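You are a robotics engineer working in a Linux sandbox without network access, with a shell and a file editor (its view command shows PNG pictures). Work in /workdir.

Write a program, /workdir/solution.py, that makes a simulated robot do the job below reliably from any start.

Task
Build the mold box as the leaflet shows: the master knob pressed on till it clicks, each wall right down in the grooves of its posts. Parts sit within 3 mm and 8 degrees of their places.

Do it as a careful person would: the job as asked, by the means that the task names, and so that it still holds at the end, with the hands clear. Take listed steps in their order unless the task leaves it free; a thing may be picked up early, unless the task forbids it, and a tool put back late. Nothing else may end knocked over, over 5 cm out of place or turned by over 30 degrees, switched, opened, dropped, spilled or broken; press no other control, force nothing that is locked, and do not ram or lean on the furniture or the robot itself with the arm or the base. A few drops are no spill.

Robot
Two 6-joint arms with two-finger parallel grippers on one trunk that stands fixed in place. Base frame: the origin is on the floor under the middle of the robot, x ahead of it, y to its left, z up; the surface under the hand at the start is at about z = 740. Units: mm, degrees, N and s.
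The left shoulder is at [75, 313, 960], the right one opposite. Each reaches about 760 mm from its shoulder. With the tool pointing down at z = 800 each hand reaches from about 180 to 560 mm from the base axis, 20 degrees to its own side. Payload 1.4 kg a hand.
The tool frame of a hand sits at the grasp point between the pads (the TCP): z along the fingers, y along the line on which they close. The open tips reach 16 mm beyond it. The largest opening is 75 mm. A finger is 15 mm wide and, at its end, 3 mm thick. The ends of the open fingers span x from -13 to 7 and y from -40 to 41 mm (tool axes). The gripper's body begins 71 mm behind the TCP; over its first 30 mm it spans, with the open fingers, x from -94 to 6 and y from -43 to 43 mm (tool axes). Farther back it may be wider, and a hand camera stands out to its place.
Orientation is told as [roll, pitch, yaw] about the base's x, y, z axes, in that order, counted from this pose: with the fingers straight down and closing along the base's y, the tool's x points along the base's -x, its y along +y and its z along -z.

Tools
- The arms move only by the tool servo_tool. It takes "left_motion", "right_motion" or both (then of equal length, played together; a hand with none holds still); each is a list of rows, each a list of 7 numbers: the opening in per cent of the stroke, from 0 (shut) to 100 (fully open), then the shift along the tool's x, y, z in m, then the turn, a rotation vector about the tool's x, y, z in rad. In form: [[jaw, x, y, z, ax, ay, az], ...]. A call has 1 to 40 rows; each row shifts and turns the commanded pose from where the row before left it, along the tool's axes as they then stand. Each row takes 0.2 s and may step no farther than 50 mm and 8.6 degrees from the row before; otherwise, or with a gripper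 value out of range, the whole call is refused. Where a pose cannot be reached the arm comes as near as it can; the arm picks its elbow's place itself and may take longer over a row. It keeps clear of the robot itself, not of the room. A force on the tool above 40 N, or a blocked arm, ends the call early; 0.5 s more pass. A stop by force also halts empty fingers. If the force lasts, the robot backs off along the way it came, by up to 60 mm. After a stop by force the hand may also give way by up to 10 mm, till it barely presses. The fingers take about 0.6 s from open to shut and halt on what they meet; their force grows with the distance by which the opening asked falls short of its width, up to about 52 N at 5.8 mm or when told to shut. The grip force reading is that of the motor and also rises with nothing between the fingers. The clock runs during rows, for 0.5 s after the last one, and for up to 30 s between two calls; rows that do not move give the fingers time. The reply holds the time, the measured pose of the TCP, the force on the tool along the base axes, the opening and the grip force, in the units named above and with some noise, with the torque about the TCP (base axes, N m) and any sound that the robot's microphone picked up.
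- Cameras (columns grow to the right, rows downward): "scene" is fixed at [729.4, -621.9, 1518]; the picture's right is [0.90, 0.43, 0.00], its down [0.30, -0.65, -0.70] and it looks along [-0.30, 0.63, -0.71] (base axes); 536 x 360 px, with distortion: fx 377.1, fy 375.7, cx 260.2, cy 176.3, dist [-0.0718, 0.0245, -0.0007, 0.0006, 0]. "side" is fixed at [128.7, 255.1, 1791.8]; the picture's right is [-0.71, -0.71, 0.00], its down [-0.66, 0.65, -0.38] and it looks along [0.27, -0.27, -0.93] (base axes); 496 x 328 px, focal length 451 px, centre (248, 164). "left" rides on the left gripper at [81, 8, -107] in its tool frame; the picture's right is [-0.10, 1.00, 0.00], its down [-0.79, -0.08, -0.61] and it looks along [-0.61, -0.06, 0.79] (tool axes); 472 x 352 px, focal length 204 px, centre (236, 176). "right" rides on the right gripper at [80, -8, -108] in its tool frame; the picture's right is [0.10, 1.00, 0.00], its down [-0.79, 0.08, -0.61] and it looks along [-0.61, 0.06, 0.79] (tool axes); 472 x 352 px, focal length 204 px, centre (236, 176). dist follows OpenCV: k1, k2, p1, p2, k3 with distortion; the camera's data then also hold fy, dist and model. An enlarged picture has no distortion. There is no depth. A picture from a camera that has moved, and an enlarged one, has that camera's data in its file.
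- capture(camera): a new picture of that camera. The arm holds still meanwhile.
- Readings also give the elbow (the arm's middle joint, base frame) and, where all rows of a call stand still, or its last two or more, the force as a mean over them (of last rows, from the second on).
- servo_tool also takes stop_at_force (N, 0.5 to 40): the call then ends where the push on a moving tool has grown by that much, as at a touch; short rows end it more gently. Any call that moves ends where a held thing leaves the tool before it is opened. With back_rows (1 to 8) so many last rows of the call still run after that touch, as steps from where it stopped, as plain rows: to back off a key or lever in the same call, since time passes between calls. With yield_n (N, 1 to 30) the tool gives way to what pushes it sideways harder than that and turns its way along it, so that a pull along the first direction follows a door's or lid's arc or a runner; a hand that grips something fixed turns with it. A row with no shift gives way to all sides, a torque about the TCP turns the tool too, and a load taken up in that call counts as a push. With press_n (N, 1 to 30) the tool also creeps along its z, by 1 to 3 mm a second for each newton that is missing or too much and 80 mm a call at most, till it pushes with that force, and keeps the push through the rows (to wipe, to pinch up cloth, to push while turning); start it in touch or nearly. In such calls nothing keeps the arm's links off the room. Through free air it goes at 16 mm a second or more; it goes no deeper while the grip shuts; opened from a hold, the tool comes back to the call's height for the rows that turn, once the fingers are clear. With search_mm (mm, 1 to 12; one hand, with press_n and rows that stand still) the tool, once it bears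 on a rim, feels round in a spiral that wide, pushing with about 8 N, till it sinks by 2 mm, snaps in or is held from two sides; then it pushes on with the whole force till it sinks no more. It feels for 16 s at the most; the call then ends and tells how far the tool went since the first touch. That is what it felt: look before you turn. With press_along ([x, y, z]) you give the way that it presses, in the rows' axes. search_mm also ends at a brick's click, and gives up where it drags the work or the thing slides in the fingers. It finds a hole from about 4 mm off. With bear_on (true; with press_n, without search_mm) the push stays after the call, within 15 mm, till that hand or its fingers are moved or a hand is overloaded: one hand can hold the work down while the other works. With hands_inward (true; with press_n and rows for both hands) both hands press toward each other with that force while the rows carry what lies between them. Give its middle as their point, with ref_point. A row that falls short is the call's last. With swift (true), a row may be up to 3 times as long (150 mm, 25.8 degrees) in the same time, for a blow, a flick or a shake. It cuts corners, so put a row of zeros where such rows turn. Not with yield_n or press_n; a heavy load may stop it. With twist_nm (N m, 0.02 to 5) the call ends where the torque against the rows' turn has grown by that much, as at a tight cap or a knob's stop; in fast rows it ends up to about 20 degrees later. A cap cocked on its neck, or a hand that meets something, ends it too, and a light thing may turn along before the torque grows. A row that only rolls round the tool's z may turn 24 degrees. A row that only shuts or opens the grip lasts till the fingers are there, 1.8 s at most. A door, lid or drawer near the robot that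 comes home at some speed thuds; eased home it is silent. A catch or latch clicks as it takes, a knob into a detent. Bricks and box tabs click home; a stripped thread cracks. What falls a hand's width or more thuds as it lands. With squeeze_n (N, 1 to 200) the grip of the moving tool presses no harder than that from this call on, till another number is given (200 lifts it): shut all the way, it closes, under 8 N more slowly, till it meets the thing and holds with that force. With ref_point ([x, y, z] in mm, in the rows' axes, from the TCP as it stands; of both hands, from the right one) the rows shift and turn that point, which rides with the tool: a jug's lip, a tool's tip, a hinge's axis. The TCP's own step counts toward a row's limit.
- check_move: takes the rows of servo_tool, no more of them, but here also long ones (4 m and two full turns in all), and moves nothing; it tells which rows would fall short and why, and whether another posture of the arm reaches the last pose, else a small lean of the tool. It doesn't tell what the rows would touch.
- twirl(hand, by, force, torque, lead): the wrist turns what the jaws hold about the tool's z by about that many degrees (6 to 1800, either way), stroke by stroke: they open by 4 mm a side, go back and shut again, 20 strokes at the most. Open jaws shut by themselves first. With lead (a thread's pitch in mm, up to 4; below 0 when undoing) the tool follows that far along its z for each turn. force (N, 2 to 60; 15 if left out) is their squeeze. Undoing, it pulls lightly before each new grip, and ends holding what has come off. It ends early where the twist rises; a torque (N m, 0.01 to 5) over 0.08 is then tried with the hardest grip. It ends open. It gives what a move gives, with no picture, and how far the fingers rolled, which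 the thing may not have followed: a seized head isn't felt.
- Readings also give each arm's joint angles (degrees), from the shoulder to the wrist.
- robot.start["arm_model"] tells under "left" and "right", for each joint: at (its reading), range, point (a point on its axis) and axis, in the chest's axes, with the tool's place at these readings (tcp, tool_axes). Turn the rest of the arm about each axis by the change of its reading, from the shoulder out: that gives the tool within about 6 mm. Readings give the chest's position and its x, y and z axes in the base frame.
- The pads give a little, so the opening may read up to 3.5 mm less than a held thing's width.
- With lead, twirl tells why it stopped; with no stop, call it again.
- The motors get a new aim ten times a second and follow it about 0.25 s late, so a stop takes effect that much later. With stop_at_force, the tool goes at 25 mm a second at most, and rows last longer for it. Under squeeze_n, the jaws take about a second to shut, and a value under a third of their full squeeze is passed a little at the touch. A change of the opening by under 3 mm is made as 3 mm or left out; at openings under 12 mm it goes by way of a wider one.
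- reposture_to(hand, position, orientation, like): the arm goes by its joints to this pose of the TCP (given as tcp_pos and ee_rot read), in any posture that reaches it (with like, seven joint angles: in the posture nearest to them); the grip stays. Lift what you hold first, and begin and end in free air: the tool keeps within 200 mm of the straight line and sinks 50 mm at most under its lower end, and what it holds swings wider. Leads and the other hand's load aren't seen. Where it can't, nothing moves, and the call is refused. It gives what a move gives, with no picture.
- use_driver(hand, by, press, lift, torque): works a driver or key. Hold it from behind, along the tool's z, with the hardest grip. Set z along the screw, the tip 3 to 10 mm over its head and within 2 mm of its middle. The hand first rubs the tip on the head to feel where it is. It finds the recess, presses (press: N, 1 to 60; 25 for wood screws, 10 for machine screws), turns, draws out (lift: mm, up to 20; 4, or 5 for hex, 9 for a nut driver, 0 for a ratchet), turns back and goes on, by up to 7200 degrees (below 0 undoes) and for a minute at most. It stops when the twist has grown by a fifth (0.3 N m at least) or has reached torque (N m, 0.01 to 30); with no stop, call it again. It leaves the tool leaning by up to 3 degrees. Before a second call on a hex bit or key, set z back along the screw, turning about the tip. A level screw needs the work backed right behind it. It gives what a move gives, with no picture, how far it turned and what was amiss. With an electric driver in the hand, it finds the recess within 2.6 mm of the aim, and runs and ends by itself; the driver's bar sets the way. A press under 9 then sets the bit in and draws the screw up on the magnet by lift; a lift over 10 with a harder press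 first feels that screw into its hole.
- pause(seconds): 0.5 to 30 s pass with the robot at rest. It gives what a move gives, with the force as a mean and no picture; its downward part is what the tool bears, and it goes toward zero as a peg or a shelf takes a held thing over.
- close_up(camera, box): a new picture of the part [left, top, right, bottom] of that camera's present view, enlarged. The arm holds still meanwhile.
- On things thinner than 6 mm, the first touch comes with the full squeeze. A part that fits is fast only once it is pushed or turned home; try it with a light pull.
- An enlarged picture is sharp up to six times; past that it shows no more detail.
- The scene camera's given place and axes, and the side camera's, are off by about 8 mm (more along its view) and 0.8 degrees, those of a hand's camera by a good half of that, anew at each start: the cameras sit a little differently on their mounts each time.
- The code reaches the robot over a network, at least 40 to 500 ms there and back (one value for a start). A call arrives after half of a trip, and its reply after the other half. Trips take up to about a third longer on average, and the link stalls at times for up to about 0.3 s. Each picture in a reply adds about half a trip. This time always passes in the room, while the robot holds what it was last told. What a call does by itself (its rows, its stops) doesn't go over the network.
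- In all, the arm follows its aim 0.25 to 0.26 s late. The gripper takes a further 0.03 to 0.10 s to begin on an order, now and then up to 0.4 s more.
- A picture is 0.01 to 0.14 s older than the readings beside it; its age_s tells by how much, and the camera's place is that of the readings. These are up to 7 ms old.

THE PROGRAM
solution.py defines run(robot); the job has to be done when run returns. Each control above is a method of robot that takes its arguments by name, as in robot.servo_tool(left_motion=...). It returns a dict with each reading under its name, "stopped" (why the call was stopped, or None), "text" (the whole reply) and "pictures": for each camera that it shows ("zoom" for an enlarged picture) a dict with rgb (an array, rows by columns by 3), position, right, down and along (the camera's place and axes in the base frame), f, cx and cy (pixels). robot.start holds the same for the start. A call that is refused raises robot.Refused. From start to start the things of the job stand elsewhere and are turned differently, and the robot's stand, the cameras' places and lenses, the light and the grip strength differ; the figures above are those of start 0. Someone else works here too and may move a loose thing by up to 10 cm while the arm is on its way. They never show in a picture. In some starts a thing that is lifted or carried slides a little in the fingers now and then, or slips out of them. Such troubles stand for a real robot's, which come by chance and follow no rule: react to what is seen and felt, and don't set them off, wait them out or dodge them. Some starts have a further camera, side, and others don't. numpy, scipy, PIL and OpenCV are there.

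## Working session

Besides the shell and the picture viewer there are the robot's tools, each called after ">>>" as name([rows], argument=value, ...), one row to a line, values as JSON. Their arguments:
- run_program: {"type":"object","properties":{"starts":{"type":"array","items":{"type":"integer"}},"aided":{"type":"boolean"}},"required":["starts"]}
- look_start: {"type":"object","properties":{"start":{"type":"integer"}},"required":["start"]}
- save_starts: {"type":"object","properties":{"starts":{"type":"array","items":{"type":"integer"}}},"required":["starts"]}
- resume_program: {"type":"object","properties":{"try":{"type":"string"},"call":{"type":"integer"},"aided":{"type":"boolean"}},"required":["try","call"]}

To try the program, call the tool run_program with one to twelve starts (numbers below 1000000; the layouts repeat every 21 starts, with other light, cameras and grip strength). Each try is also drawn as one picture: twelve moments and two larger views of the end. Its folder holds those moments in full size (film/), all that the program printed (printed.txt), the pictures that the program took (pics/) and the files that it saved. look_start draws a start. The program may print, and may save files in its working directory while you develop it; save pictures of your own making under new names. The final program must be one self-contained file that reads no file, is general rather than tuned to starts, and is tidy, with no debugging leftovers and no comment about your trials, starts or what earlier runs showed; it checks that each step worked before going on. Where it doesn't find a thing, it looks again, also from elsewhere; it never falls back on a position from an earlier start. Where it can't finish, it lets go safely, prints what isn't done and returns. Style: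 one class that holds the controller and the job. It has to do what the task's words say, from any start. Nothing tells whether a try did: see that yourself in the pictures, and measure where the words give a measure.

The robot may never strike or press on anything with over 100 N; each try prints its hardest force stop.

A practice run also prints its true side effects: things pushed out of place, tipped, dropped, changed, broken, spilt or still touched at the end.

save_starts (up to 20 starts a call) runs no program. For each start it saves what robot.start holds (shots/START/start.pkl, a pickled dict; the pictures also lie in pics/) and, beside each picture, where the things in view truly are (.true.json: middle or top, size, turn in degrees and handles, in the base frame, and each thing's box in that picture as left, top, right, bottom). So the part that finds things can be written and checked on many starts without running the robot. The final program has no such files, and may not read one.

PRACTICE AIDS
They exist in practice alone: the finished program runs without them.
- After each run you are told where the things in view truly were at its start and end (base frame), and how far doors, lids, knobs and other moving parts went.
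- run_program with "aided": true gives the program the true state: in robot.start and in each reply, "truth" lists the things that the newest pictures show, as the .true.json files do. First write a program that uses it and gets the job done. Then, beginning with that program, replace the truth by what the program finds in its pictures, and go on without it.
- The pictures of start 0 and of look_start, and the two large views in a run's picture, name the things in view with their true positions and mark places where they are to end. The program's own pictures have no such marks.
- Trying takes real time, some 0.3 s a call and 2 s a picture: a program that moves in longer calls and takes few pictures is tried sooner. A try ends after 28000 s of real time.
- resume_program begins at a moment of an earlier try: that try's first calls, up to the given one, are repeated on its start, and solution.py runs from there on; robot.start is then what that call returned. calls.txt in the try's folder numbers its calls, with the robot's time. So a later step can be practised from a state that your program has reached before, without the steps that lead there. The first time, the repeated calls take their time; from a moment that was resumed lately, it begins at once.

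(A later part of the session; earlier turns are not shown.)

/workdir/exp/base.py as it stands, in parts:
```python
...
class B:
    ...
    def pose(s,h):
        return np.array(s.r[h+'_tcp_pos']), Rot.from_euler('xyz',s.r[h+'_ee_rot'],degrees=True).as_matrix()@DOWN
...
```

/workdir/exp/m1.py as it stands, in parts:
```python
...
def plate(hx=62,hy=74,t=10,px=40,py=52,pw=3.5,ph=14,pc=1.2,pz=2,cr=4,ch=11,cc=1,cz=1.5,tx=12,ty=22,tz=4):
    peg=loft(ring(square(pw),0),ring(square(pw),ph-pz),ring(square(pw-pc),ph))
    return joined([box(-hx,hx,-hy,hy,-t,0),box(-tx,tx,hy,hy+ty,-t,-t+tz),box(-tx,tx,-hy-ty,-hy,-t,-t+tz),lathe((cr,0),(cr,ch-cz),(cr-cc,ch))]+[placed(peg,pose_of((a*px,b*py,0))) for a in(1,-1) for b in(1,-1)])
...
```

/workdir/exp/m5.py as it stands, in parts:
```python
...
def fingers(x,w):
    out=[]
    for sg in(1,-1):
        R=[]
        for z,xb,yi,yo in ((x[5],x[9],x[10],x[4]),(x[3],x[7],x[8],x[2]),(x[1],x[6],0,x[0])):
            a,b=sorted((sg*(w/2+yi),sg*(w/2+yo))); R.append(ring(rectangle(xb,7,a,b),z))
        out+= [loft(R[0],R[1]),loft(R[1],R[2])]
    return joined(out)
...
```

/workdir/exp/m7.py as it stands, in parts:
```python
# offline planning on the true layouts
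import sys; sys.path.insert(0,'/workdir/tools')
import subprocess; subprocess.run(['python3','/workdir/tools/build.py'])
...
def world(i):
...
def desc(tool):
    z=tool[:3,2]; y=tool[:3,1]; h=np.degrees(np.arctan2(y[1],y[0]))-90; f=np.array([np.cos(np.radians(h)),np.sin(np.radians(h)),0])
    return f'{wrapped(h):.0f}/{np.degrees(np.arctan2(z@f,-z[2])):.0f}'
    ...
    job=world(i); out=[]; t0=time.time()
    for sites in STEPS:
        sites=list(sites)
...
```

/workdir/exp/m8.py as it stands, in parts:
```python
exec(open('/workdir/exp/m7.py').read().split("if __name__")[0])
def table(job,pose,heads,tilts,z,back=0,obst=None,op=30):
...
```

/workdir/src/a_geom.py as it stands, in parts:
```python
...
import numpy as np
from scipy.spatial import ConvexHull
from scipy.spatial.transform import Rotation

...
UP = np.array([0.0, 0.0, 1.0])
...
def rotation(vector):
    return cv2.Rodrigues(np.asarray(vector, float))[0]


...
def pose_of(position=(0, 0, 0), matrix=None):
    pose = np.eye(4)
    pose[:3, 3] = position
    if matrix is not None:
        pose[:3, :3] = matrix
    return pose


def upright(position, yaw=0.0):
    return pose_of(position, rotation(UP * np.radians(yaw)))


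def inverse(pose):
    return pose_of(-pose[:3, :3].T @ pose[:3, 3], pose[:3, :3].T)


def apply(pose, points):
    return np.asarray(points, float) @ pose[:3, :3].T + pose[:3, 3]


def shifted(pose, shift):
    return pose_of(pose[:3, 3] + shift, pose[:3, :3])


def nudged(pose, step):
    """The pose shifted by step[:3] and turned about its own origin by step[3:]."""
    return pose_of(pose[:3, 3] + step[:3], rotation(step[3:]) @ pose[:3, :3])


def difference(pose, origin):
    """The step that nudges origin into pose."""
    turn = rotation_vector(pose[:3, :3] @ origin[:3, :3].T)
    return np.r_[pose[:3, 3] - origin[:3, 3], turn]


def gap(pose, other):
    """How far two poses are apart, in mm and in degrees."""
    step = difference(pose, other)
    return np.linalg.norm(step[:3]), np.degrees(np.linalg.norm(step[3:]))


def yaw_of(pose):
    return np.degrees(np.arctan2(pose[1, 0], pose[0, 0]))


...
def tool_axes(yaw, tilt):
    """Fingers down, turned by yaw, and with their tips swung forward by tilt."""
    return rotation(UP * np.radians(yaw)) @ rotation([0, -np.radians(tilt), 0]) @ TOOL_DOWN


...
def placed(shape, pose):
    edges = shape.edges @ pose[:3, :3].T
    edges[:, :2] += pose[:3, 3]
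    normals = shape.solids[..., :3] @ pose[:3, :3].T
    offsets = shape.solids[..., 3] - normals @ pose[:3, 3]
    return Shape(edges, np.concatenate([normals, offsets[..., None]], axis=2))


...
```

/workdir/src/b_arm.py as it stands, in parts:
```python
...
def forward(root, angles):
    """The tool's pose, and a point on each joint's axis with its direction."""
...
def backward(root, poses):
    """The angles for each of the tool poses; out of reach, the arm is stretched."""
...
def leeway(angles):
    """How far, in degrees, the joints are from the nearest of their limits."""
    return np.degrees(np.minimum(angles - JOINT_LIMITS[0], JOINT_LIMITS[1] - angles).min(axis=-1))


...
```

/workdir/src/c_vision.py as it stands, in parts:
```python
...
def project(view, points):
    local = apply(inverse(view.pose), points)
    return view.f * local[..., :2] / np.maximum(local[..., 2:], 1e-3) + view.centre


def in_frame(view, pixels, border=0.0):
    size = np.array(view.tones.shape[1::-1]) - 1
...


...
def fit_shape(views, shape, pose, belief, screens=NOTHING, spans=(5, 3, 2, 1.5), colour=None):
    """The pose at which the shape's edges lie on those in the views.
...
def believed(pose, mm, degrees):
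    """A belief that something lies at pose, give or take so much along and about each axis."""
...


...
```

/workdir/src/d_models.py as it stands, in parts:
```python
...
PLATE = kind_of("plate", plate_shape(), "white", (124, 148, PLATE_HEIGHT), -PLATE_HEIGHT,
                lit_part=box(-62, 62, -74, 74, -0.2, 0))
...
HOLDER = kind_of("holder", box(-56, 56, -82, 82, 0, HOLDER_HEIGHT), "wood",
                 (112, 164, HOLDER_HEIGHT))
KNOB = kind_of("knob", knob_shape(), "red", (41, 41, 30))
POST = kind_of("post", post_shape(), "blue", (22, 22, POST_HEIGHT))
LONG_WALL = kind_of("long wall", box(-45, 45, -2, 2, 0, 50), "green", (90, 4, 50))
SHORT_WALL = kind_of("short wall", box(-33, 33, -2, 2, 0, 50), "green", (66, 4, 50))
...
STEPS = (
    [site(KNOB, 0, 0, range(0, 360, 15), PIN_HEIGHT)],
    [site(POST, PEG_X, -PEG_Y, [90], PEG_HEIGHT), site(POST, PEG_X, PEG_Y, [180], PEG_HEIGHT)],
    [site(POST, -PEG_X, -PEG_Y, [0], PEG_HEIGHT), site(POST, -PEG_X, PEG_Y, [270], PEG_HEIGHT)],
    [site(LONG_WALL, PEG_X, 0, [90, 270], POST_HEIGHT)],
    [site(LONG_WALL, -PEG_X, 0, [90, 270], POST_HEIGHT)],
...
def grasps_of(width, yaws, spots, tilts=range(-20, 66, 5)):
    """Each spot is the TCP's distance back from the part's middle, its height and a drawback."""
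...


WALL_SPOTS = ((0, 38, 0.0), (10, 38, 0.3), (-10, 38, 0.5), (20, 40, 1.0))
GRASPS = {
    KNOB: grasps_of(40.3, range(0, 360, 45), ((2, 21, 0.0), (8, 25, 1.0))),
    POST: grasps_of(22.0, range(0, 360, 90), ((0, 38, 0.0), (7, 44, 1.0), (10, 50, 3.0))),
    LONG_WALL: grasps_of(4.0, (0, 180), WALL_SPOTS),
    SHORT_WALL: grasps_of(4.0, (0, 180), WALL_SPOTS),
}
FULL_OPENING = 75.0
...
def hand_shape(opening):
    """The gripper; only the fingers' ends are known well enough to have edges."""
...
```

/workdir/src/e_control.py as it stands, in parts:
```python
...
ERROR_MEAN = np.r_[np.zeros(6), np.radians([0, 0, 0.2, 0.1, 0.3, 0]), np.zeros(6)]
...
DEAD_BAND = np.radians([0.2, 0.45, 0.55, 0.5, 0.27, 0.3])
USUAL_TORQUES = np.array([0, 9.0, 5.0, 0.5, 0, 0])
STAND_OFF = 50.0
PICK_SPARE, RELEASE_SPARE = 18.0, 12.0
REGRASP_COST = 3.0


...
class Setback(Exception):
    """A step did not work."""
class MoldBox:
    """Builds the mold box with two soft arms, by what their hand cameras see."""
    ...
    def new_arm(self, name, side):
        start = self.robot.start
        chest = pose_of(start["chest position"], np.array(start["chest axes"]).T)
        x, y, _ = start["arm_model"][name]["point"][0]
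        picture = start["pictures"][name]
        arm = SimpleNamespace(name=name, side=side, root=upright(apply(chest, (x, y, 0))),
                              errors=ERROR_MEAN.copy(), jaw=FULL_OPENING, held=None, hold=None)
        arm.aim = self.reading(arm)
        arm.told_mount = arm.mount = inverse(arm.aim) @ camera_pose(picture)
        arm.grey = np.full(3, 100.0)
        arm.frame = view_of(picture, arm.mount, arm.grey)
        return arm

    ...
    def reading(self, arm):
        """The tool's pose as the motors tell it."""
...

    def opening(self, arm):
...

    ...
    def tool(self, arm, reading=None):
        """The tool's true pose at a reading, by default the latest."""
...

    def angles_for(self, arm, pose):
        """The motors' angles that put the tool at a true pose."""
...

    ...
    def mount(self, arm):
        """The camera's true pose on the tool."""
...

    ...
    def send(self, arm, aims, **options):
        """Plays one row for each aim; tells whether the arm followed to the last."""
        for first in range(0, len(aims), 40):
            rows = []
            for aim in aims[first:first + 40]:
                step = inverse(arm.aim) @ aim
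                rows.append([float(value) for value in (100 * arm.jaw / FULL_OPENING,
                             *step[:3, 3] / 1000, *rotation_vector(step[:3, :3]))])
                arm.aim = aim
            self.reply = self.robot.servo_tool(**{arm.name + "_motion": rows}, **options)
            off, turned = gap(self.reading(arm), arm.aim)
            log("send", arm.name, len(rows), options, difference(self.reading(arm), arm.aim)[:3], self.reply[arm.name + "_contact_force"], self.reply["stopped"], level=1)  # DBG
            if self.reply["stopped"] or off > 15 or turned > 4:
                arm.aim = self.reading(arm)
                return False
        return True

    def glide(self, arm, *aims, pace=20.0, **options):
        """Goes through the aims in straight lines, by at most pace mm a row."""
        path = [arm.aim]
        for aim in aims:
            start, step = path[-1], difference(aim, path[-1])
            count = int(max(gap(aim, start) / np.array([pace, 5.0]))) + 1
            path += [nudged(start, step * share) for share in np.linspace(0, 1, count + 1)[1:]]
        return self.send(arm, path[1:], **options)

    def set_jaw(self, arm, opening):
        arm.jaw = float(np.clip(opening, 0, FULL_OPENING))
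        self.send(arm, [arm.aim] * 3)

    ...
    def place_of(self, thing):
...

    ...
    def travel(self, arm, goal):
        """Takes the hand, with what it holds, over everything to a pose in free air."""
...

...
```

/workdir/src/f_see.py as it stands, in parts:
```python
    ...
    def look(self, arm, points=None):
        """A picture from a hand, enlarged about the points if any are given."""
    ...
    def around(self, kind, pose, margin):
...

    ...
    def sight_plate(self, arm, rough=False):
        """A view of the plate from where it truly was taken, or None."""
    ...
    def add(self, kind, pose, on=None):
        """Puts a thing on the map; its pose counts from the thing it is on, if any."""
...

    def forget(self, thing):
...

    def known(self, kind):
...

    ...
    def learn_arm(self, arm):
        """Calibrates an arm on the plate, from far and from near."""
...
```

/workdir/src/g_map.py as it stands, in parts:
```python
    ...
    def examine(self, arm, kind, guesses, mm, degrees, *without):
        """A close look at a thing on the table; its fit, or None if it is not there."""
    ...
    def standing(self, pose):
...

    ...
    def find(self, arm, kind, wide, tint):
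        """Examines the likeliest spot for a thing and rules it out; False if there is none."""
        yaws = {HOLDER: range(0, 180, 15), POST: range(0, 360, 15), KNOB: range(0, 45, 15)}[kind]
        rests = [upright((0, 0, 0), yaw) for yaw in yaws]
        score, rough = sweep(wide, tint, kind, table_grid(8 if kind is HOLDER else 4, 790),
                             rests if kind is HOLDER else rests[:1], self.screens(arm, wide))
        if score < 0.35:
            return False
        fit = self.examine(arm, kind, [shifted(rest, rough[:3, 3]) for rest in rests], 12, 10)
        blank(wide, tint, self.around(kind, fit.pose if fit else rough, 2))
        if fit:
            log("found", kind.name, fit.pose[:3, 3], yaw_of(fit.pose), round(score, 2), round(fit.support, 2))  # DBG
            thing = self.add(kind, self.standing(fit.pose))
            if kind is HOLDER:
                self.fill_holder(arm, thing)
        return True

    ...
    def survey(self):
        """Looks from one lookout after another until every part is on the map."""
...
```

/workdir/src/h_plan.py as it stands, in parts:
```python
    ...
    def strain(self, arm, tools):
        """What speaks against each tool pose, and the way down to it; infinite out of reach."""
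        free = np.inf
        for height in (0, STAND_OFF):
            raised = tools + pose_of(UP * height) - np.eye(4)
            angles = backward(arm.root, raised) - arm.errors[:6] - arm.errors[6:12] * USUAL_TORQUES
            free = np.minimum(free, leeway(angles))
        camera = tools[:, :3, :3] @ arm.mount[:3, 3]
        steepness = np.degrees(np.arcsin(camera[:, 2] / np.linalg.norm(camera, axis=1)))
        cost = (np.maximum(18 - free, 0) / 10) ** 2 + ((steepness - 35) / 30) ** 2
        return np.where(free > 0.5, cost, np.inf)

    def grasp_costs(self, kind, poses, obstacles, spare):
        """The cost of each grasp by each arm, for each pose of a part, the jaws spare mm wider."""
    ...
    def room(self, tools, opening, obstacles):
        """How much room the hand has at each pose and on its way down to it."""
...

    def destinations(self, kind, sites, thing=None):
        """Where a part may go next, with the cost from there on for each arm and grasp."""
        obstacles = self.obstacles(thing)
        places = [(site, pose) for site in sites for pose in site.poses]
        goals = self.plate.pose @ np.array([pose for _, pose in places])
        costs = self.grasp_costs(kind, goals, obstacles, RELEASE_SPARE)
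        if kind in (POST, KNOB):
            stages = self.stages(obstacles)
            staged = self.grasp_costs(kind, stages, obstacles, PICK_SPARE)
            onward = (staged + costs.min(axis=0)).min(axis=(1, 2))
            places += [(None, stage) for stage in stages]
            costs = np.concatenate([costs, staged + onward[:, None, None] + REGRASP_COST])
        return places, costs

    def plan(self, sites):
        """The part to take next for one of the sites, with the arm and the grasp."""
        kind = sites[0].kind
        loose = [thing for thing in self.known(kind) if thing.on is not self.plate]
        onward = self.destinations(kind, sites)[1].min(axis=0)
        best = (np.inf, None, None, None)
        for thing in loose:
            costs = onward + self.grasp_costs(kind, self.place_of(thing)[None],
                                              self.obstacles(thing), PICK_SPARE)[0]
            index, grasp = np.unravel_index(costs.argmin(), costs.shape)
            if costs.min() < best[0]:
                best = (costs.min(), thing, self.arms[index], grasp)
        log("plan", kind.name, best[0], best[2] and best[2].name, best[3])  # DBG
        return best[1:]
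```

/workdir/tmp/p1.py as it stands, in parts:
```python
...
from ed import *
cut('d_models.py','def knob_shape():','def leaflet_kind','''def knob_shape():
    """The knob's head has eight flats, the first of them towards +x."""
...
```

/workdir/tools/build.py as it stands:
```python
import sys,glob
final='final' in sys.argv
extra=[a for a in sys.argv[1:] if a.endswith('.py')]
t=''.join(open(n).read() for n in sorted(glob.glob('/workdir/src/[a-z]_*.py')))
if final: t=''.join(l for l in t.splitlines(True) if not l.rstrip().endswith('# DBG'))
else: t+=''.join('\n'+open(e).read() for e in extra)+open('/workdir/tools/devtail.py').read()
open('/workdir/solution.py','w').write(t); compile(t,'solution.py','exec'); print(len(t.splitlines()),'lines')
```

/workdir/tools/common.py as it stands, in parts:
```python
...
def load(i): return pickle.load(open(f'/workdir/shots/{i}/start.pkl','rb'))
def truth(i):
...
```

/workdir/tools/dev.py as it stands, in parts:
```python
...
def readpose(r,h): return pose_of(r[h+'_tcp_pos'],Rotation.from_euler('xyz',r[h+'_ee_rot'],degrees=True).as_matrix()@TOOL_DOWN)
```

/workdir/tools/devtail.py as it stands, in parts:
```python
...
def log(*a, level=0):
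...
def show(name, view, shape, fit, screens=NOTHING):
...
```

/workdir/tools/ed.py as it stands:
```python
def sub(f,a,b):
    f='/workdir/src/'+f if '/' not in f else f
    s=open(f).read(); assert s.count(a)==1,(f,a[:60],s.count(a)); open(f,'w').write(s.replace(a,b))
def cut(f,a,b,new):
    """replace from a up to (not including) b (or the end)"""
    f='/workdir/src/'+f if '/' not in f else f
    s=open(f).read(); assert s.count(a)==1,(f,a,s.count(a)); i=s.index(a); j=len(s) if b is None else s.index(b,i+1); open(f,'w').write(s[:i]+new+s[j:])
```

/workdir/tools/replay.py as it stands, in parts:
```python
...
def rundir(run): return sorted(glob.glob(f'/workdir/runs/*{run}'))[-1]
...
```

```bash
cd /workdir && python3 - <<'E'
import sys; sys.path.insert(0,'/workdir/tools')
from ed import *
sub('a_geom.py','from scipy.spatial import ConvexHull\n','from scipy.optimize import linear_sum_assignment\nfrom scipy.spatial import ConvexHull\n')
cut('h_plan.py','    def destinations(',None,'''    def destinations(self, kind, sites, thing=None):
        """For each site, the poses that a part may go to next and what each grasp costs from there.

        The site's own poses come first, then those on the table.
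        """
        obstacles = self.obstacles(thing)
        stages = self.stages(obstacles)
        staged = self.grasp_costs(kind, stages, obstacles, PICK_SPARE)
        for site in sites:
            goals = self.plate.pose @ site.poses
            costs = self.grasp_costs(kind, goals, obstacles, RELEASE_SPARE)
            onward = (staged + costs.min(axis=0)).min(axis=(1, 2)) + REGRASP_COSTS[kind]
            yield (np.concatenate([goals, stages]),
                   np.concatenate([costs, staged + onward[:, None, None]]))

    def plan(self, step):
        """Matches the loose parts to the empty sites; returns the best move for a site of the step."""
        kind = step[0].kind
        sites = [site for other in STEPS for site in other
                 if site.kind is kind and not self.occupant(site)]
        loose = [thing for thing in self.known(kind) if thing.on is not self.plate]
        if not loose:
            raise Setback(f"no {kind.name} is to be seen")
        picks = np.array([self.grasp_costs(kind, self.place_of(thing)[None], self.obstacles(thing),
                                           PICK_SPARE)[0] for thing in loose])
        onward = np.array([costs.min(axis=0) for _, costs in self.destinations(kind, sites)])
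        costs = picks[:, None] + onward
        due = np.array([any(site is other for other in step) for site in sites])
        table = np.minimum(costs.min(axis=(2, 3)), 1e3) * np.where(due, 1.1, 1) - 2e3 * due
        row, column = min(zip(*linear_sum_assignment(table)), key=table.__getitem__)
        arm, grasp = np.unravel_index(costs[row, column].argmin(), picks.shape[1:])
        log("plan", kind.name, costs[row, column].min(), self.arms[arm].name, grasp)  # DBG
        if np.isinf(costs[row, column, arm, grasp]):
            raise Setback(f"no {kind.name} can be reached")
        return self.arms[arm], loose[row], grasp, sites[column]

    def occupant(self, site):
        for thing in self.known(site.kind):
            if thing.on is self.plate and gap(thing.pose, site.poses[0])[0] < 10:
                return thing
        return None
''')
sub('e_control.py','REGRASP_COST = 3.0\n','REGRASP_COSTS = {KNOB: 3.0, POST: 3.0, LONG_WALL: 20.0, SHORT_WALL: 20.0}\n')
sub('d_models.py','site(KNOB, 0, 0, range(0, 360, 15)','site(KNOB, 0, 0, range(0, 360, 30)')
sub('d_models.py','grasps_of(40.3, range(0, 360, 45), ((2, 21, 0.0), (8, 25, 1.0))),','grasps_of(40.5, range(0, 360, 15), ((2, 21, 0.0), (8, 25, 1.0)), range(10, 56, 5)),')
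sub('d_models.py','(20, 40, 1.0))','(20, 40, 1.0), (0, 46, 2.0), (12, 47, 2.5))')
sub('h_plan.py','for height in (0, STAND_OFF):','for height in (0, STAND_OFF + 15):')
s=open('exp/m7.py').read()
s=s[:s.index("    for sites in STEPS:")]+'''    for step in STEPS:
        while not all(job.occupant(s) for s in step):
            try: arm,thing,g,site=job.plan(step)
            except Setback as e:
                out.append(step[0].kind.name+' FAIL'); s=[s for s in step if not job.occupant(s)][0]; job.add(s.kind,s.poses[0],job.plate); continue
            cost=float(_LOG[-1].split()[-3]); G=GRASPS[thing.kind].poses[g]
            (poses,c),=job.destinations(thing.kind,[site],thing); k=c[:,job.arms.index(arm),g].argmin(); fin=k<len(site.poses)
            a=desc(job.place_of(thing)@G)
            thing.pose,thing.on=(site.poses[k],job.plate) if fin else (poses[k],None)
            out.append(f"{thing.kind.name[0]}{arm.name[0].upper()} {a}>{desc(job.place_of(thing)@G).split('/')[0]}{'' if fin else '*'}"+(f" ({cost:.0f})" if cost>3.5 else ''))
    print(i,f'{time.time()-t0:.0f}s',' '.join(out))
'''
open('exp/m7.py','w').write(s)
E
python3 exp/m7.py | tail -21
```

```text
0 3s kR 21/25>45 pL -71/20>0 pR -8/35>0 pR 91/20>0 pL -79/25>-90 lL -72/40>-90 lL -72/20>-90 sL -72/20>0 sL -72/25>0
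1 5s kR 6/25>45 pR 70/30>0 pL -114/35>0 pR 16/30>0 pR 85/35>0 lL -78/40>-90 (4) lL -78/10>-90 sL -78/20>0 sL -78/25>0
2 6s kR 27/30>60 pR -60/25>0 pL -18/25>0 pR -53/20>90 pR -37/25>0 lL -57/50>-90 lL -57/20>-90 sL -57/20>0 sL -57/35>0
3 7s kR -59/20>-30 pR -25/30>0 pR 106/30>0 pR 64/25>0 pR 51/55>0 (4) lR 89/40>90 lL -91/25>-90 sL -91/25>0 sR 89/30>0
4 7s kR 41/45>-30 pR 55/25>0 pR -61/40>0 pR 76/20>90 pR 63/25>0 lR 79/50>90 (4) lL 79/20>-90 sL 79/35>0 sL 79/15>0
5 6s kR -3/45>75 (4) pR 75/40>0 pR -58/40>90 pL -31/20>-90 pR 42/30>0 lR 63/50>90 (4) lL 63/20>-90 sL 63/20>0 sL 63/35>0
6 9s kL -42/25>-90 pR -2/45>0 pR -44/20>60* pL -120/25>0 pR 33/30>90 pR -39/20>0* pL 0/20>-90 lL -77/30>-90 lL -77/5>-90 sL -77/20>0 sL -77/20>0
7 7s kR 37/35>30 pL -53/25>0 pL -51/35>0 pL -77/30>0 pR 24/50>0 (4) lL -58/35>-90 lL -58/20>-90 sL -58/20>0 sL -58/20>0
8 8s kR -11/35>30 pR 35/40>0 pL -49/45>0 pL -29/20>-90 pR -24/45>90 lL 73/35>-90 lL 73/20>-90 sL 73/20>0 sL 73/20>0
9 7s kR 43/50>-15 (6) pR -13/30>0 pR 32/45>0 pR 13/20>90 pR 36/30>90 lL 55/45>-90 (4) lL 55/20>-90 sL 55/20>0 sL 55/30>0
10 7s kR -34/25>45 pR -77/30>0 pL -27/35>-90 pR -27/30>90 pR 25/35>90 lL 54/40>-90 lL 54/20>-90 sL 54/20>0 sL 54/25>0
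11 8s kR 3/30>30 pR -11/20>0 pR 100/30>0 pR 51/20>0 pR 40/50>0 lR 60/40>90 lL 60/30>-90 sL 60/25>0 sR 60/40>0
12 8s kR 54/25>45 pL -85/20>0 pR -56/35>0 pR -89/20>90 pR 24/35>90 lL -65/40>-90 lL -65/20>-90 sL -65/20>0 sL -65/25>0
13 7s kR -89/20>-45 pR 0/30>90 pR -85/40>0 pR -70/20>90 pR -2/20>90 lR 88/30>90 lL -92/35>-90 sL -92/35>0 short wall FAIL
14 6s kR 37/25>30 pL -40/25>0 pR -18/45>90 pL -52/20>-90 pR -57/20>90 lL -90/45>-90 (4) lL -90/10>-90 sL -90/20>0 sL -90/25>0
15 7s kR -29/25>45 pR 74/35>0 pL -65/30>-90 pR 13/30>0 pL -49/25>0 lL -84/35>-90 lL -84/10>-90 sL -84/20>0 sL -84/25>0
16 8s kR 14/45>30 pR -76/40>0 pR 33/20>60* pL -120/20>0 pL 3/20>-90 pR -49/25>90 lL -57/35>-90 lL -57/20>-90 sL -57/20>0 sL -57/20>0
17 7s kR -31/20>30 pR 41/45>0 pR -23/45>90 pR 26/20>90 pR 89/30>90 lL -72/45>-90 (4) lL -72/20>-90 sL -72/20>0 sL -72/30>0
18 6s kR 12/35>60 pL -29/30>0 pR 103/40>0 pR -7/35>90 pL -65/35>-90 long wall FAIL lL -95/20>-90 sL -95/20>0 sL -95/35>0
19 6s kL -33/25>-90 pL 10/25>0 pR 58/40>0 pR 13/50>90 post FAIL lL 56/30>-90 lL 56/5>-90 sL 56/20>0 sL 56/20>0
20 7s kR 38/25>15 pR -14/30>0 pR 18/50>0 pR 110/20>90 pR -30/35>90 lL 71/45>-90 (4) lL 71/10>-90 sL 71/20>0 sL 71/25>0
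```

```bash
cd /workdir && cat > exp/m8.py <<'E'
exec(open('/workdir/exp/m7.py').read().split("if __name__")[0])
def table(job,pose,heads,tilts,z,back=0,obst=None,op=30):
    for arm in job.arms:
        for h in heads:
            tools=np.array([pose_of(pose[:3,3]+UP*z-back*np.array([np.cos(np.radians(h)),np.sin(np.radians(h)),0]),tool_axes(h,t)) for t in tilts])
            fr=[leeway(backward(arm.root,tools+pose_of(UP*hh)-np.eye(4))-arm.errors[6:12]*USUAL_TORQUES) for hh in (0,65)]
            if fr[0].max()>-8: print(arm.name[0],round(h),'free',np.round(fr[0]).astype(int),'up',np.round(fr[1]).astype(int),'room',np.round(job.room(tools,op,obst or [])).astype(int))
tilts=np.arange(40,76,5); print(tilts)
job=world(13); w=[t for t in job.things if 'wall' in t.kind.name][-1]; P=job.place_of(w); print(P[:3,3],yaw_of(P))
table(job,P,(yaw_of(P),yaw_of(P)+180),tilts,38,0,job.obstacles(w),22)
w=[t for t in job.things if 'wall' in t.kind.name][1]; P=job.place_of(w); print(P[:3,3],yaw_of(P))
table(job,P,(yaw_of(P),yaw_of(P)+180),tilts,38,0,job.obstacles(w),22)
job=world(18); print('far wall 18')
for b,z in ((0,38),(0,46),(20,46),(-15,46)): table(job,job.plate.pose@upright((40,0,0)),(90,-90),tilts,z,b)
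print(job.arms[0].root[:3,3])
E
python3 exp/m8.py
```

```text
1234 lines
[40 45 50 55 60 65 70 75]
[603.96 109.7  744.  ] -92.0
[516.01 112.77 744.  ] -92.0
r 88 free [ 2 19 29 36 42 38 35 32] up [-9 10 23 33 40 38 35 32] room [  8   8   8   5  -4 -16 -26 -37]
l -92 free [43 42 38 33 28 22 17 12] up [35 37 38 33 28 22 17 12] room [  8   8   8   7  -4 -16 -26 -37]
far wall 18
r 90 free [-9 -9 -9 -9 -9 -9  4 15] up [-9 -9 -9 -9 -9 -9  1 16] room [  8   8   8   8   2  -9 -20 -30]
l -90 free [-9 -9 -9 -9  4 12 19 15] up [-9 -9 -9 -9 -9  5 15 15] room [  8   8   8   8   2  -9 -20 -30]
r 90 free [-9 -9 -9 -9 -9 -9  4 16] up [-9 -9 -9 -9 -9 -9 -2 16] room [  8   8   8   8   8  -1 -12 -22]
l -90 free [-9 -9 -9 -9  3 12 19 15] up [-9 -9 -9 -9 -9  3 14 15] room [  8   8   8   8   8  -1 -12 -22]
r 90 free [-9 -9 -9 -9 -9 -9 11 20] up [-9 -9 -9 -9 -9 -9  7 20] room [  8   8   8   8   8  -1 -12 -22]
l -90 free [-9 -9 -9 -9  4 11 17 14] up [-9 -9 -9 -9 -9  1 12 14] room [  8   8   8   8   8  -1 -12 -22]
r 90 free [-9 -9 -9 -9 -9 -9 -9 11] up [-9 -9 -9 -9 -9 -9 -9 11] room [  8   8   8   8   8  -1 -12 -22]
l -90 free [-9 -9 -9 -9  1 12 19 16] up [-9 -9 -9 -9 -9  3 15 16] room [  8   8   8   8   8  -1 -12 -22]
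[  60.02 -299.98  960.1 ]
```

```bash
cd /workdir && cat > src/i_work.py <<'E'

    # -- Taking and setting down --------------------------------------------

    def aim_for(self, arm, pose):
        return forward(arm.root, self.angles_for(arm, pose) + arm.lead)[0]

    def come_down(self, arm, pose, afresh=False):
        """Comes to a true pose with every joint turning the way it will go on downwards.

        Friction then holds each joint back alike every time, and the lead that makes up for
        it is learnt. Returns by how many mm and degrees the tool missed.
        """
        angles = self.angles_for(arm, pose)
        way = angles - self.angles_for(arm, shifted(pose, UP * 10))
        sense = np.where(way > -0.001, 1, -1)
        sense[[0, 4, 5]] = 1
        way = sense * np.maximum(np.abs(way), 2.4 * DEAD_BAND)
        if afresh:
            arm.lead = sense * DEAD_BAND
        above, *rest = [forward(arm.root, angles + arm.lead - share * way)[0]
                        for share in (1, 0.7, 0.4, 0.15, 0)]
        if not self.send(arm, self.line(arm, above) + [above] + rest):
            raise Setback(f"the {arm.name} hand met something")
        arm.lead = arm.lead + 0.85 * (angles - backward(arm.root, self.reading(arm)))
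        log("come", difference(self.tool(arm), pose) * [1, 1, 1, 57.3, 57.3, 57.3], level=1)  # DBG
        return gap(self.tool(arm), pose)

    def settle(self, arm, pose, within, afresh=False):
        for attempt in range(4):
            off, turned = self.come_down(arm, pose, afresh and attempt == 0)
            if off < within and turned < within:
                break

    def sight_part(self, arm, thing):
        """Where a loose part is, as the hand that is about to take it sees it."""
        kind, pose = thing.kind, self.place_of(thing)
        turns = {POST: (0, 90, 180, 270), KNOB: (0, 15, 30)}.get(kind, (0,))
        if thing.on:
            fit = self.examine(arm, HOLDER, [thing.on.pose], 10, 5, thing.on, thing)
            pose = fit.pose @ thing.pose if fit else pose
        fit = self.examine(arm, kind, [pose @ upright((0, 0, 0), turn) for turn in turns],
                           4 if thing.on else 10, 8, thing)
        if fit is None:
            self.forget(thing.on or thing)
            raise Setback(f"the {kind.name} is not where it was")
        log("part", kind.name, difference(fit.pose, self.place_of(thing)) * [1, 1, 1, 57.3, 57.3, 57.3], round(fit.support, 2))  # DBG
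        return fit.pose

    def sight_hold(self, arm, mm=1.0, degrees=1.0):
        """Finds how the part lies in the fingers."""
        kind = arm.held.kind
        view = self.look(arm, self.around(kind, self.tool(arm) @ arm.hold, 3 + 2 * mm))
        view = view._replace(pose=self.mount(arm))
        screens = placed(hand_shape(self.opening(arm)), np.eye(4))
        belief = believed(arm.hold, mm, degrees)
        fit = fit_shape([view], kind.shape, arm.hold, belief, screens, (12, 8, 5, 3, 2, 2))
        show("hold", view, kind.shape, fit, screens)  # DBG
        log("hold", difference(fit.pose, arm.hold) * [1, 1, 1, 57.3, 57.3, 57.3], round(fit.support, 2), fit.count)  # DBG
        arm.hold = fit.pose

    def pick(self, arm, thing, grasp):
        kind = thing.kind
        hand, width = GRASPS[kind].poses[grasp], GRASPS[kind].widths[grasp]
        arm.jaw = min(width + PICK_SPARE, FULL_OPENING)
        self.travel(arm, shifted(self.place_of(thing) @ hand, UP * STAND_OFF))
        pose = self.sight_part(arm, thing)
        if kind is POST and gap(pose, thing.pose)[1] > 30:
            thing.pose = self.standing(pose)
            return False
        if kind is KNOB:
            hand = upright((0, 0, 0), yaw_of(thing.pose) - yaw_of(pose)) @ hand
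        pose = upright(pose[:3, 3], yaw_of(pose))
        self.come_down(arm, shifted(pose @ hand, UP * 30), afresh=True)
        self.settle(arm, pose @ hand, 1.0)
        fit = self.examine(arm, kind, [pose], 3, 3, thing)
        if fit:
            log("check", difference(fit.pose, pose) * [1, 1, 1, 57.3, 57.3, 57.3], round(fit.support, 2))  # DBG
            pose = upright(fit.pose[:3, 3], yaw_of(fit.pose))
            if max(gap(self.tool(arm), pose @ hand)) > 1.2:
                self.settle(arm, pose @ hand, 1.0)
        self.set_jaw(arm, 0)
        log("grip", self.opening(arm), self.reply[arm.name + "_grasp_force"], difference(self.tool(arm), pose @ hand)[:3])  # DBG
        arm.held, arm.hold = thing, inverse(hand)
        self.rise(arm, STAND_OFF)
        self.sight_hold(arm, 1.5, 1.5)
        return True

    def rise(self, arm, height):
        """Goes straight up."""
        start = self.tool(arm)
        angles = self.angles_for(arm, start)
        way = self.angles_for(arm, shifted(start, UP * 10)) - angles
        lead = backward(arm.root, arm.aim) - angles
        arm.lead = np.where(np.abs(way) > 0.002, np.sign(way) * DEAD_BAND, lead)
        steps = [step for step in (2, 6, 12, 20, 35, 50, 70) if step < height] + [height]
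        self.send(arm, [self.aim_for(arm, shifted(start, UP * step)) for step in steps])
        log("rise", difference(self.tool(arm), start) * [1, 1, 1, 57.3, 57.3, 57.3], level=1)  # DBG

    def sight_site(self, arm, site):
        """Where the plate is, as the hand over it sees it."""
        view = self.look(arm, self.around(PLATE, self.plate.pose, 5))
        screens = self.screens(arm, view, self.plate)
        fit = fit_shape([view], PLATE.shape, self.plate.pose, believed(self.plate.pose, 3, 0.4),
                        screens, (8, 5, 3, 2, 1.5))
        show("site", view, PLATE.shape, fit, screens)  # DBG
        log("site", difference(fit.pose, self.plate.pose) * [1, 1, 1, 57.3, 57.3, 57.3], round(fit.support, 2), fit.count)  # DBG
        return fit.pose

    def place(self, arm, site, grasp):
        thing = arm.held
        (poses, costs), = self.destinations(thing.kind, [site], thing)
        index = costs[:, self.arms.index(arm), grasp].argmin()
        goal = poses[index]
        if index >= len(site.poses):
            self.travel(arm, shifted(goal @ inverse(arm.hold), UP * 25))
            self.settle(arm, shifted(goal @ inverse(arm.hold), UP * 6), 1.5, afresh=True)
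            self.send(arm, [self.aim_for(arm, shifted(goal @ inverse(arm.hold), UP * z)) for z in (3, 0, -2, -4)])
            thing.pose, thing.on = goal, None
        else:
            seat = site.poses[index]
            if thing.kind is KNOB:
                seat = seat @ upright((0, 0, 0), yaw_of(arm.hold @ GRASPS[KNOB].poses[grasp] * 0 + GRASPS[KNOB].poses[grasp] @ arm.hold))
            self.travel(arm, shifted(self.plate.pose @ seat @ inverse(arm.hold), UP * (site.entry + 20)))
            self.sight_plate(arm)
            self.sight_hold(arm)
            plate = self.plate.pose
            for attempt in range(4):
                self.settle(arm, shifted(plate @ seat @ inverse(arm.hold), UP * (site.entry + 3)), 0.4, attempt == 0)
                plate = self.sight_site(arm, site)
                miss = difference(inverse(plate) @ self.tool(arm) @ arm.hold, seat)
                log("miss", miss * [1, 1, 1, 57.3, 57.3, 57.3])  # DBG
                if np.hypot(*miss[:2]) < 0.5:
                    break
            self.look(arm, apply(plate @ seat, [[-30, -30, site.entry - 10], [30, 30, site.entry + 20], [-30, 30, site.entry], [30, -30, site.entry]]))
            goal = plate @ seat @ inverse(arm.hold)
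            for z in [site.entry + 1, site.entry - 2, site.entry - 5] + list(np.arange(site.entry - 10, 0, -10)) + [0, -3, -6]:
                self.glide(arm, self.aim_for(arm, shifted(goal, UP * z)), pace=3)
                step = difference(self.tool(arm), goal) * [1, 1, 1, 57.3, 57.3, 57.3]
                log("down", z, step, self.reply[arm.name + "_contact_force"], self.reply["text"][-60:] if "click" in self.reply["text"] else "")  # DBG
                if step[2] - z > 4.5:
                    break
            if thing.kind is KNOB or step[2] > 3:
                along = [float(v) for v in arm.aim[:3, :3].T @ -UP]
                self.send(arm, [arm.aim] * 5, press_n=25 if thing.kind is KNOB else 10, press_along=along, search_mm=3)
                log("press", difference(self.tool(arm), goal) * [1, 1, 1, 57.3, 57.3, 57.3], self.reply["text"])  # DBG
            plate = self.sight_site(arm, site)
            self.sight_hold(arm)
            log("seated", difference(inverse(plate) @ self.tool(arm) @ arm.hold, seat) * [1, 1, 1, 57.3, 57.3, 57.3])  # DBG
            thing.pose, thing.on = seat, self.plate
        self.send(arm, [self.aim_for(arm, self.tool(arm))] * 2)
        log("relaxed", difference(self.tool(arm), goal)[:3], self.reply[arm.name + "_contact_force"])  # DBG
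        self.set_jaw(arm, GRASPS[thing.kind].widths[grasp] + RELEASE_SPARE)
        log("opened", difference(self.tool(arm), goal)[:3], self.reply[arm.name + "_contact_force"])  # DBG
        arm.held = None
        self.rise(arm, STAND_OFF)
E
cat > src/z_run.py <<'E'

    def build(self):
        for arm in self.arms:
            self.learn_arm(arm)
        self.survey()
        for step in STEPS:
            for _ in range(8):
                if all(self.occupant(site) for site in step):
                    break
                arm, thing, grasp, site = self.plan(step)
                if self.pick(arm, thing, grasp):
                    self.place(arm, site, grasp)


def run(robot):
    MoldBox(robot).build()
E
python3 - <<'E'
import sys; sys.path.insert(0,'/workdir/tools')
from ed import *
cut('e_control.py','    def glide(','    def set_jaw','''    def line(self, arm, aim, pace=20.0):
        """Aims along a straight line to an aim, at most pace mm apart."""
        step = difference(aim, arm.aim)
        count = int(max(gap(aim, arm.aim) / np.array([pace, 5.0]))) + 1
        return [nudged(arm.aim, step * share) for share in np.linspace(0, 1, count + 1)[1:]]

    def glide(self, arm, aim, pace=20.0, **options):
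        return self.send(arm, self.line(arm, aim, pace), **options)

''')
sub('e_control.py','errors=ERROR_MEAN.copy(), jaw=FULL_OPENING, held=None, hold=None)','errors=ERROR_MEAN.copy(), lead=np.zeros(6), jaw=FULL_OPENING,\n                              held=None, hold=None)')
sub('i_work.py','yaw_of(arm.hold @ GRASPS[KNOB].poses[grasp] * 0 + GRASPS[KNOB].poses[grasp] @ arm.hold)','yaw_of(GRASPS[KNOB].poses[grasp] @ arm.hold)')
sub('g_map.py','''        if fit:
            log("found"''','''        if fit and in_frame(wide, project(wide, self.around(kind, fit.pose, 0))).all():
            log("found"''')
E
python3 tools/build.py
```

```text
1395 lines
```

>>> run_program(starts=[0])

```text
start 0: the program ran to its end; ended at 135 s after 77 calls; force stops 0; side effects: mb master is still touched; picture: runs/013_start0/film.png
truly, at the start (base frame, mm): corner post middle [370.0, -3.0, 765.0], turned 109.0 degrees; corner post middle [462.0, -73.0, 765.0], turned -79.0 degrees; corner post middle [415.0, -132.0, 765.0], turned 91.0 degrees; corner post middle [613.0, -291.0, 765.0], turned 82.0 degrees; long mold wall middle [367.0, 267.0, 769.0], turned -72.0 degrees; short mold wall middle [409.0, 281.0, 769.0], turned -72.0 degrees; long mold wall middle [451.0, 294.0, 769.0], turned -72.0 degrees; short mold wall middle [493.0, 307.0, 769.0], turned -72.0 degrees; master knob middle [618.0, -132.0, 755.0], turned 66.0 degrees; wall holder middle [430.0, 287.0, 748.0], turned -72.0 degrees
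truly, at the end (base frame, mm): corner post middle [370.0, -3.0, 765.0], turned 109.0 degrees; corner post middle [462.0, -73.0, 765.0], turned -79.0 degrees; corner post middle [415.0, -132.0, 765.0], turned 91.0 degrees; corner post middle [613.0, -291.0, 765.0], turned 82.0 degrees; long mold wall middle [367.0, 267.0, 769.0], turned -72.0 degrees; short mold wall middle [409.0, 281.0, 769.0], turned -72.0 degrees; long mold wall middle [451.0, 294.0, 769.0], turned -72.0 degrees; short mold wall middle [493.0, 307.0, 769.0], turned -72.0 degrees; master knob middle [522.0, 50.0, 777.0], turned 90.0 degrees; leaflet middle [778.0, 65.0, 873.0], turned -94.0 degrees; wall holder middle [430.0, 287.0, 748.0], turned -72.0 degrees
EXC ^^^^^^^^
  File "solution.py", line 1216, in come_down
    raise Setback(f"the {arm.name} hand met something")
<run_path>.Setback: the right hand met something
```

```bash
cd /workdir && cat > tools/lg.sh <<'E'
#!/bin/bash
# lg.sh RUN FROM TO [maxlevel]
f=$(ls -d /workdir/runs/*$1* | tail -1)/log.txt
awk -v a=$2 -v b=$3 -v m=${4:-0} '{ if ($2 ~ /^\[[0-9]+\]$/) {n=substr($2,2,length($2)-2)+0; show=(n>=a && n<=b && $1<=m); if (show) {$1=""; print substr($0,2,260)}} else if (show) print substr($0,1,200) }' $f
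E
chmod +x tools/lg.sh; tools/lg.sh 013 45 100 1
```

```text
[45] send left 6 {} [-0.12 0.34 3.5 ] [3.6, -1.0, 2.5] None
[48] send left 3 {} [-0.12 0.34 3.1 ] [1.2, -0.5, 1.2] None
[51] send left 6 {} [-0.36 -2.87 -0.41] [0.3, -1.3, -0.4] None
[53] send left 10 {} [ 0.26 -0.29 -0.6 ] [2.6, -0.3, 2.0] None
[55] found holder [430.64 287.95 737.67] 107.37 0.89 0.95
[56] holder ways [(36, [0.56, 0.71, 0.62, 0.79]), (106, [1.0, 0.92, 1.0, 0.96])]
[56] plan knob 1.1 right 33
[57] send left 8 {} [-0.63 -0.28 0.12] [5.3, 3.2, 3.0] None
[58] send right 23 {} [-2.9 -0.94 -4.63] [11.7, 3.3, -0.9] None
[59] part knob [ 0.79 -3.64 -2.33 0.16 -0.47 -0.72] 0.93
[60] send right 6 {} [ 0.45 -1.4 2.69] [-12.0, -3.8, 1.1] None
[60] come [-2.23 0.47 -4.2 -0.11 0.21 0.21]
[61] send right 6 {} [ 0.66 -2.35 3.02] [-14.6, -4.1, 1.7] None
[61] come [-0.42 -0.95 -0.46 0.16 -0.02 -0. ]
[62] send right 6 {} [-1.21 -2.92 -0.16] [-13.8, -4.1, 1.5] None
[62] come [-2.09 -0.73 -3.3 0.01 0.44 0.1 ]
[63] send right 7 {} [ 0.07 -0.93 3.19] [-1.4, -0.6, 0.7] None
[63] come [ 0.81 1.81 2.67 -0.08 -0.19 -0.03]
[64] send right 6 {} [ 1.88 -0.73 4.73] [-0.2, 0.1, 1.4] None
[64] come [ 1.78 0.4 1.76 -0.04 -0.29 -0.13]
[65] check [ 0.23 -0.08 -0.08 0.4 -1.05 0.14] 0.79
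[66] send right 6 {} [-0.09 -1.12 0.87] [-13.3, -3.8, 0.4] None
[66] come [-1.83 -0.35 -3.63 0.04 0.35 0.26]
[67] send right 7 {} [ 0.6 -0.9 0.35] [1.9, 0.4, 1.9] None
[67] come [ 0.25 0.12 -1.21 0.07 -0.05 -0.18]
[68] send right 6 {} [ 1.86 -0.55 3.76] [12.5, 3.5, -0.5] None
[68] come [ 1.15 0.31 3.05 -0.21 -0.35 -0.05]
[69] send right 6 {} [ 2.4 -0.52 4.81] [1.4, 0.1, 1.2] None
[69] come [ 0.56 0.02 1.39 0.13 0.08 -0.04]
[70] send right 3 {} [ 2. -1.22 3.41] [-2.4, -1.1, 0.1] None
[70] grip 39.9 51.8 [ 0.16 -0.67 0.01]
[71] send right 6 {} [-2.81 -1.53 -8.07] [7.8, 2.6, -3.1] None
[71] rise [-2.04 0.57 48.73 -0.13 0.39 0.1 ]
[72] hold [ 0.6 0.41 0.26 -0.13 -1.63 -0.07] 0.76 164
[73] send right 9 {} [0.37 0.22 3.05] [2.3, 1.0, 0.8] None
[74] plate right 0.97 403 miss [ 0.14 -0.4 0.19 0.02 0.23 0.01] sig [0.09 0.1 0.22 0.18 0.22 0.08]
[75] hold [-0.28 0.57 -0.57 0.37 0.04 -0.38] 0.08 180
[76] send right 6 {} [ 2.62 -0.15 12.32] [7.6, 6.5, 3.4] None
[76] come [-0.51 0.68 5.38 0.18 -0.42 -0.08]
[77] send right 6 {} [ 3.57 0.98 16.44] [4.1, 2.6, 5.3] None
[77] Traceback (most recent call last):
  File "solution.py", line 1388, in run
    try: _real_run(_Recorder(robot))
         ~~~~~~~~~^^^^^^^^^^^^^^^^^^
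  File "solution.py", line 1364, in run
    MoldBox(robot).build()
    ~~~~~~~~~~~~~~~~~~~~^^
  File "solution.py", line 1360, in build
    self.place(arm, site, grasp)
    ~~~~~~~~~~^^^^^^^^^^^^^^^^^^
  File "solution.py", line 1321, in place
    self.settle(arm, shifted(plate @ seat @ inverse(arm.hold), UP * (site.entry + 3)), 0.4, attempt == 0)
    ~~~~~~~~~~~^^^^^^^^^^^^^^^^^^^^^^^^^^^^^^^^^^^^^^^^^^^^^^^^^^^^^^^^^^^^^^^^^^^^^^^^^^^^^^^^^^^^^^^^^^
  File "solution.py", line 1223, in settle
    off, turned = self.come_down(arm, pose, afresh and attempt == 0)
                  ~~~~~~~~~~~~~~^^^^^^^^^^^^^^^^^^^^^^^^^^^^^^^^^^^^
  File "solution.py", line 1216, in come_down
    raise Setback(f"the {arm.name} hand met something")
<run_path>.Setback: the right hand met something

[77] cpu 13.41
```

```bash
cd /workdir && python3 tools/replay.py 013_start0 59 76 knob,hold,plate 3 1.0
```

```text
EXC e "/workdir/runs/013_start0/solution.py", line 1216, in come_down
    raise Setback(f"the {arm.name} hand met something")
Setback: the right hand met something

5 fits
```

View /workdir/tmp/a.png

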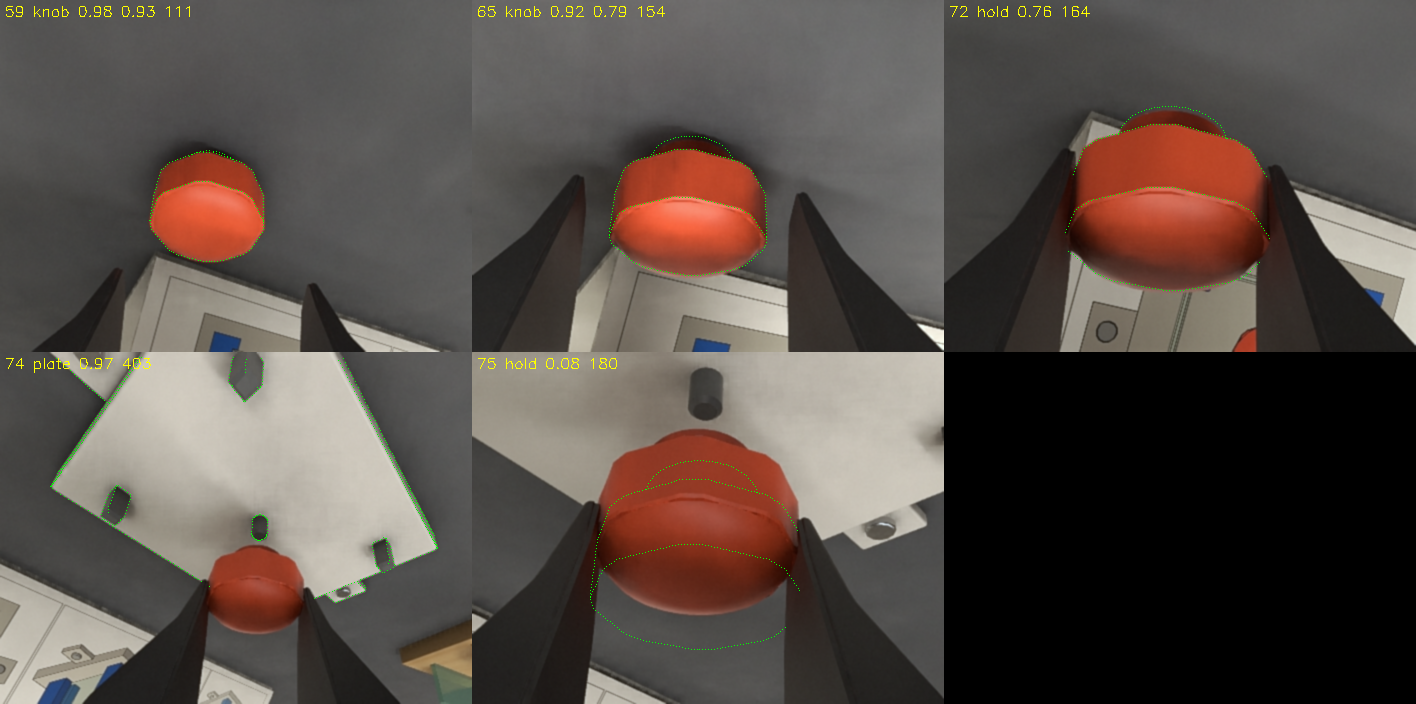

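```bash
cd /workdir && cat > tools/jl.py <<'E'
import sys; sys.path.insert(0,'/workdir/tools')
from replay import *
def jl(run,a,b,rows=False):
    start,calls=pickle.load(open(rundir(run)+'/calls.pkl','rb'))
    for h in ('right','left'):
        x,y,_=start['arm_model'][h]['point'][0]
        chest=pose_of(start["chest position"], np.array(start["chest axes"]).T)
        root=upright(apply(chest,(x,y,0))); aim=readpose(start,h); q=None; t=0
        for i,(n,kw,r) in enumerate(calls,1):
            if n=='servo_tool' and h+'_motion' in kw:
                qs=[backward(root,aim)]
                for row in kw[h+'_motion']:
                    aim=aim@pose_of(np.array(row[1:4])*1000,rotation(row[4:])); qs.append(backward(root,aim))
                qs=np.degrees(qs); q0=q; q=np.degrees(backward(root,readpose(r,h)))
                if a<=i<=b: print(i,h[0],f"{r['time']:.1f}",'q',q,'lag',q-qs[-1],'way',qs[-1]-qs[max(0,len(qs)-5)])
if __name__=='__main__': jl(sys.argv[1],int(sys.argv[2]),int(sys.argv[3]))
E
python3 tools/jl.py 013_start0 58 77
```

```text
58 r 99.2 q [ 17.48  65.31 -46.74 -43.97   0.37   1.2 ] lag [-0.02 -0.27  1.44 -0.65  0.11  0.15] way [  4.85   6.01   2.75 -10.89  -0.16  -2.88]
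60 r 102.0 q [ 17.22  66.31 -43.62 -48.39   0.43   1.51] lag [-0.08 -0.62  0.68 -0.35 -0.27 -0.19] way [ 0.48  1.08  1.32 -1.77  0.65  0.72]
61 r 104.2 q [ 16.98  68.38 -41.55 -52.82   0.61   1.46] lag [-0.23 -0.9   1.22 -0.74 -0.08 -0.16] way [ 0.48  1.08  1.32 -1.5   0.65  0.72]
62 r 106.4 q [ 17.05  68.76 -41.78 -52.48   0.61   1.49] lag [-0.27 -0.78  1.6  -0.84  0.07 -0.08] way [ 0.48  1.08  1.32 -1.5   0.65  0.72]
63 r 108.8 q [ 17.31  68.7  -42.91 -51.89   0.21   1.25] lag [-0.06 -0.78  0.89 -0.4  -0.17 -0.25] way [ 0.48  1.08  1.32 -1.5   0.65  0.72]
64 r 110.9 q [ 17.14  68.83 -42.94 -52.09   0.24   1.31] lag [-0.06 -0.63  0.31 -0.25 -0.32 -0.32] way [ 0.48  1.08  1.32 -1.5   0.65  0.72]
66 r 113.8 q [ 17.04  68.87 -41.87 -52.59   0.75   1.76] lag [-0.1  -0.56  0.97 -0.63 -0.04 -0.1 ] way [ 0.48  1.08  1.32 -1.5   0.65  0.72]
67 r 116.1 q [ 17.08  68.87 -42.36 -52.51   0.47   1.37] lag [-0.1  -0.47  0.95 -0.86 -0.11 -0.31] way [ 0.48  1.08  1.32 -1.5   0.65  0.72]
68 r 118.2 q [ 17.17  68.55 -42.66 -52.1    0.16   1.55] lag [-0.   -0.69  0.7  -0.68 -0.44 -0.29] way [ 0.48  1.08  1.32 -1.5   0.65  0.72]
69 r 120.4 q [ 17.03  68.91 -43.05 -51.74   0.63   1.51] lag [-0.07 -0.53  0.1  -0.21 -0.25 -0.34] way [ 0.48  1.08  1.32 -1.5   0.65  0.72]
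70 r 122.6 q [ 16.99  68.94 -42.83 -51.91   0.63   1.72] lag [-0.11 -0.49  0.32 -0.37 -0.25 -0.12] way [0. 0. 0. 0. 0. 0.]
71 r 124.8 q [ 17.1   65.83 -47.99 -43.23   0.61   1.71] lag [ 0.    0.44  0.75 -0.3  -0.27 -0.13] way [ 0.   -2.6  -4.98  7.56  0.    0.  ]
73 r 128.9 q [ 37.44  67.49 -51.09 -40.7    2.29   6.15] lag [ 0.02 -0.28 -0.08  0.16 -0.18 -0.41] way [ 8.71  1.16  0.39 -0.62  0.68  2.02]
76 r 132.4 q [ 37.31  67.5  -47.58 -44.47   2.77   6.26] lag [-0.07 -1.56  0.49  0.07 -0.45 -0.45] way [ 0.48  1.08  1.36 -1.82  0.65  0.72]
77 r 134.6 q [ 37.23  68.3  -49.04 -43.68   2.98   6.52] lag [-0.05 -1.7  -0.09  0.5  -0.4  -0.31] way [ 0.48  1.08  1.36 -1.82  0.65  0.72]
```

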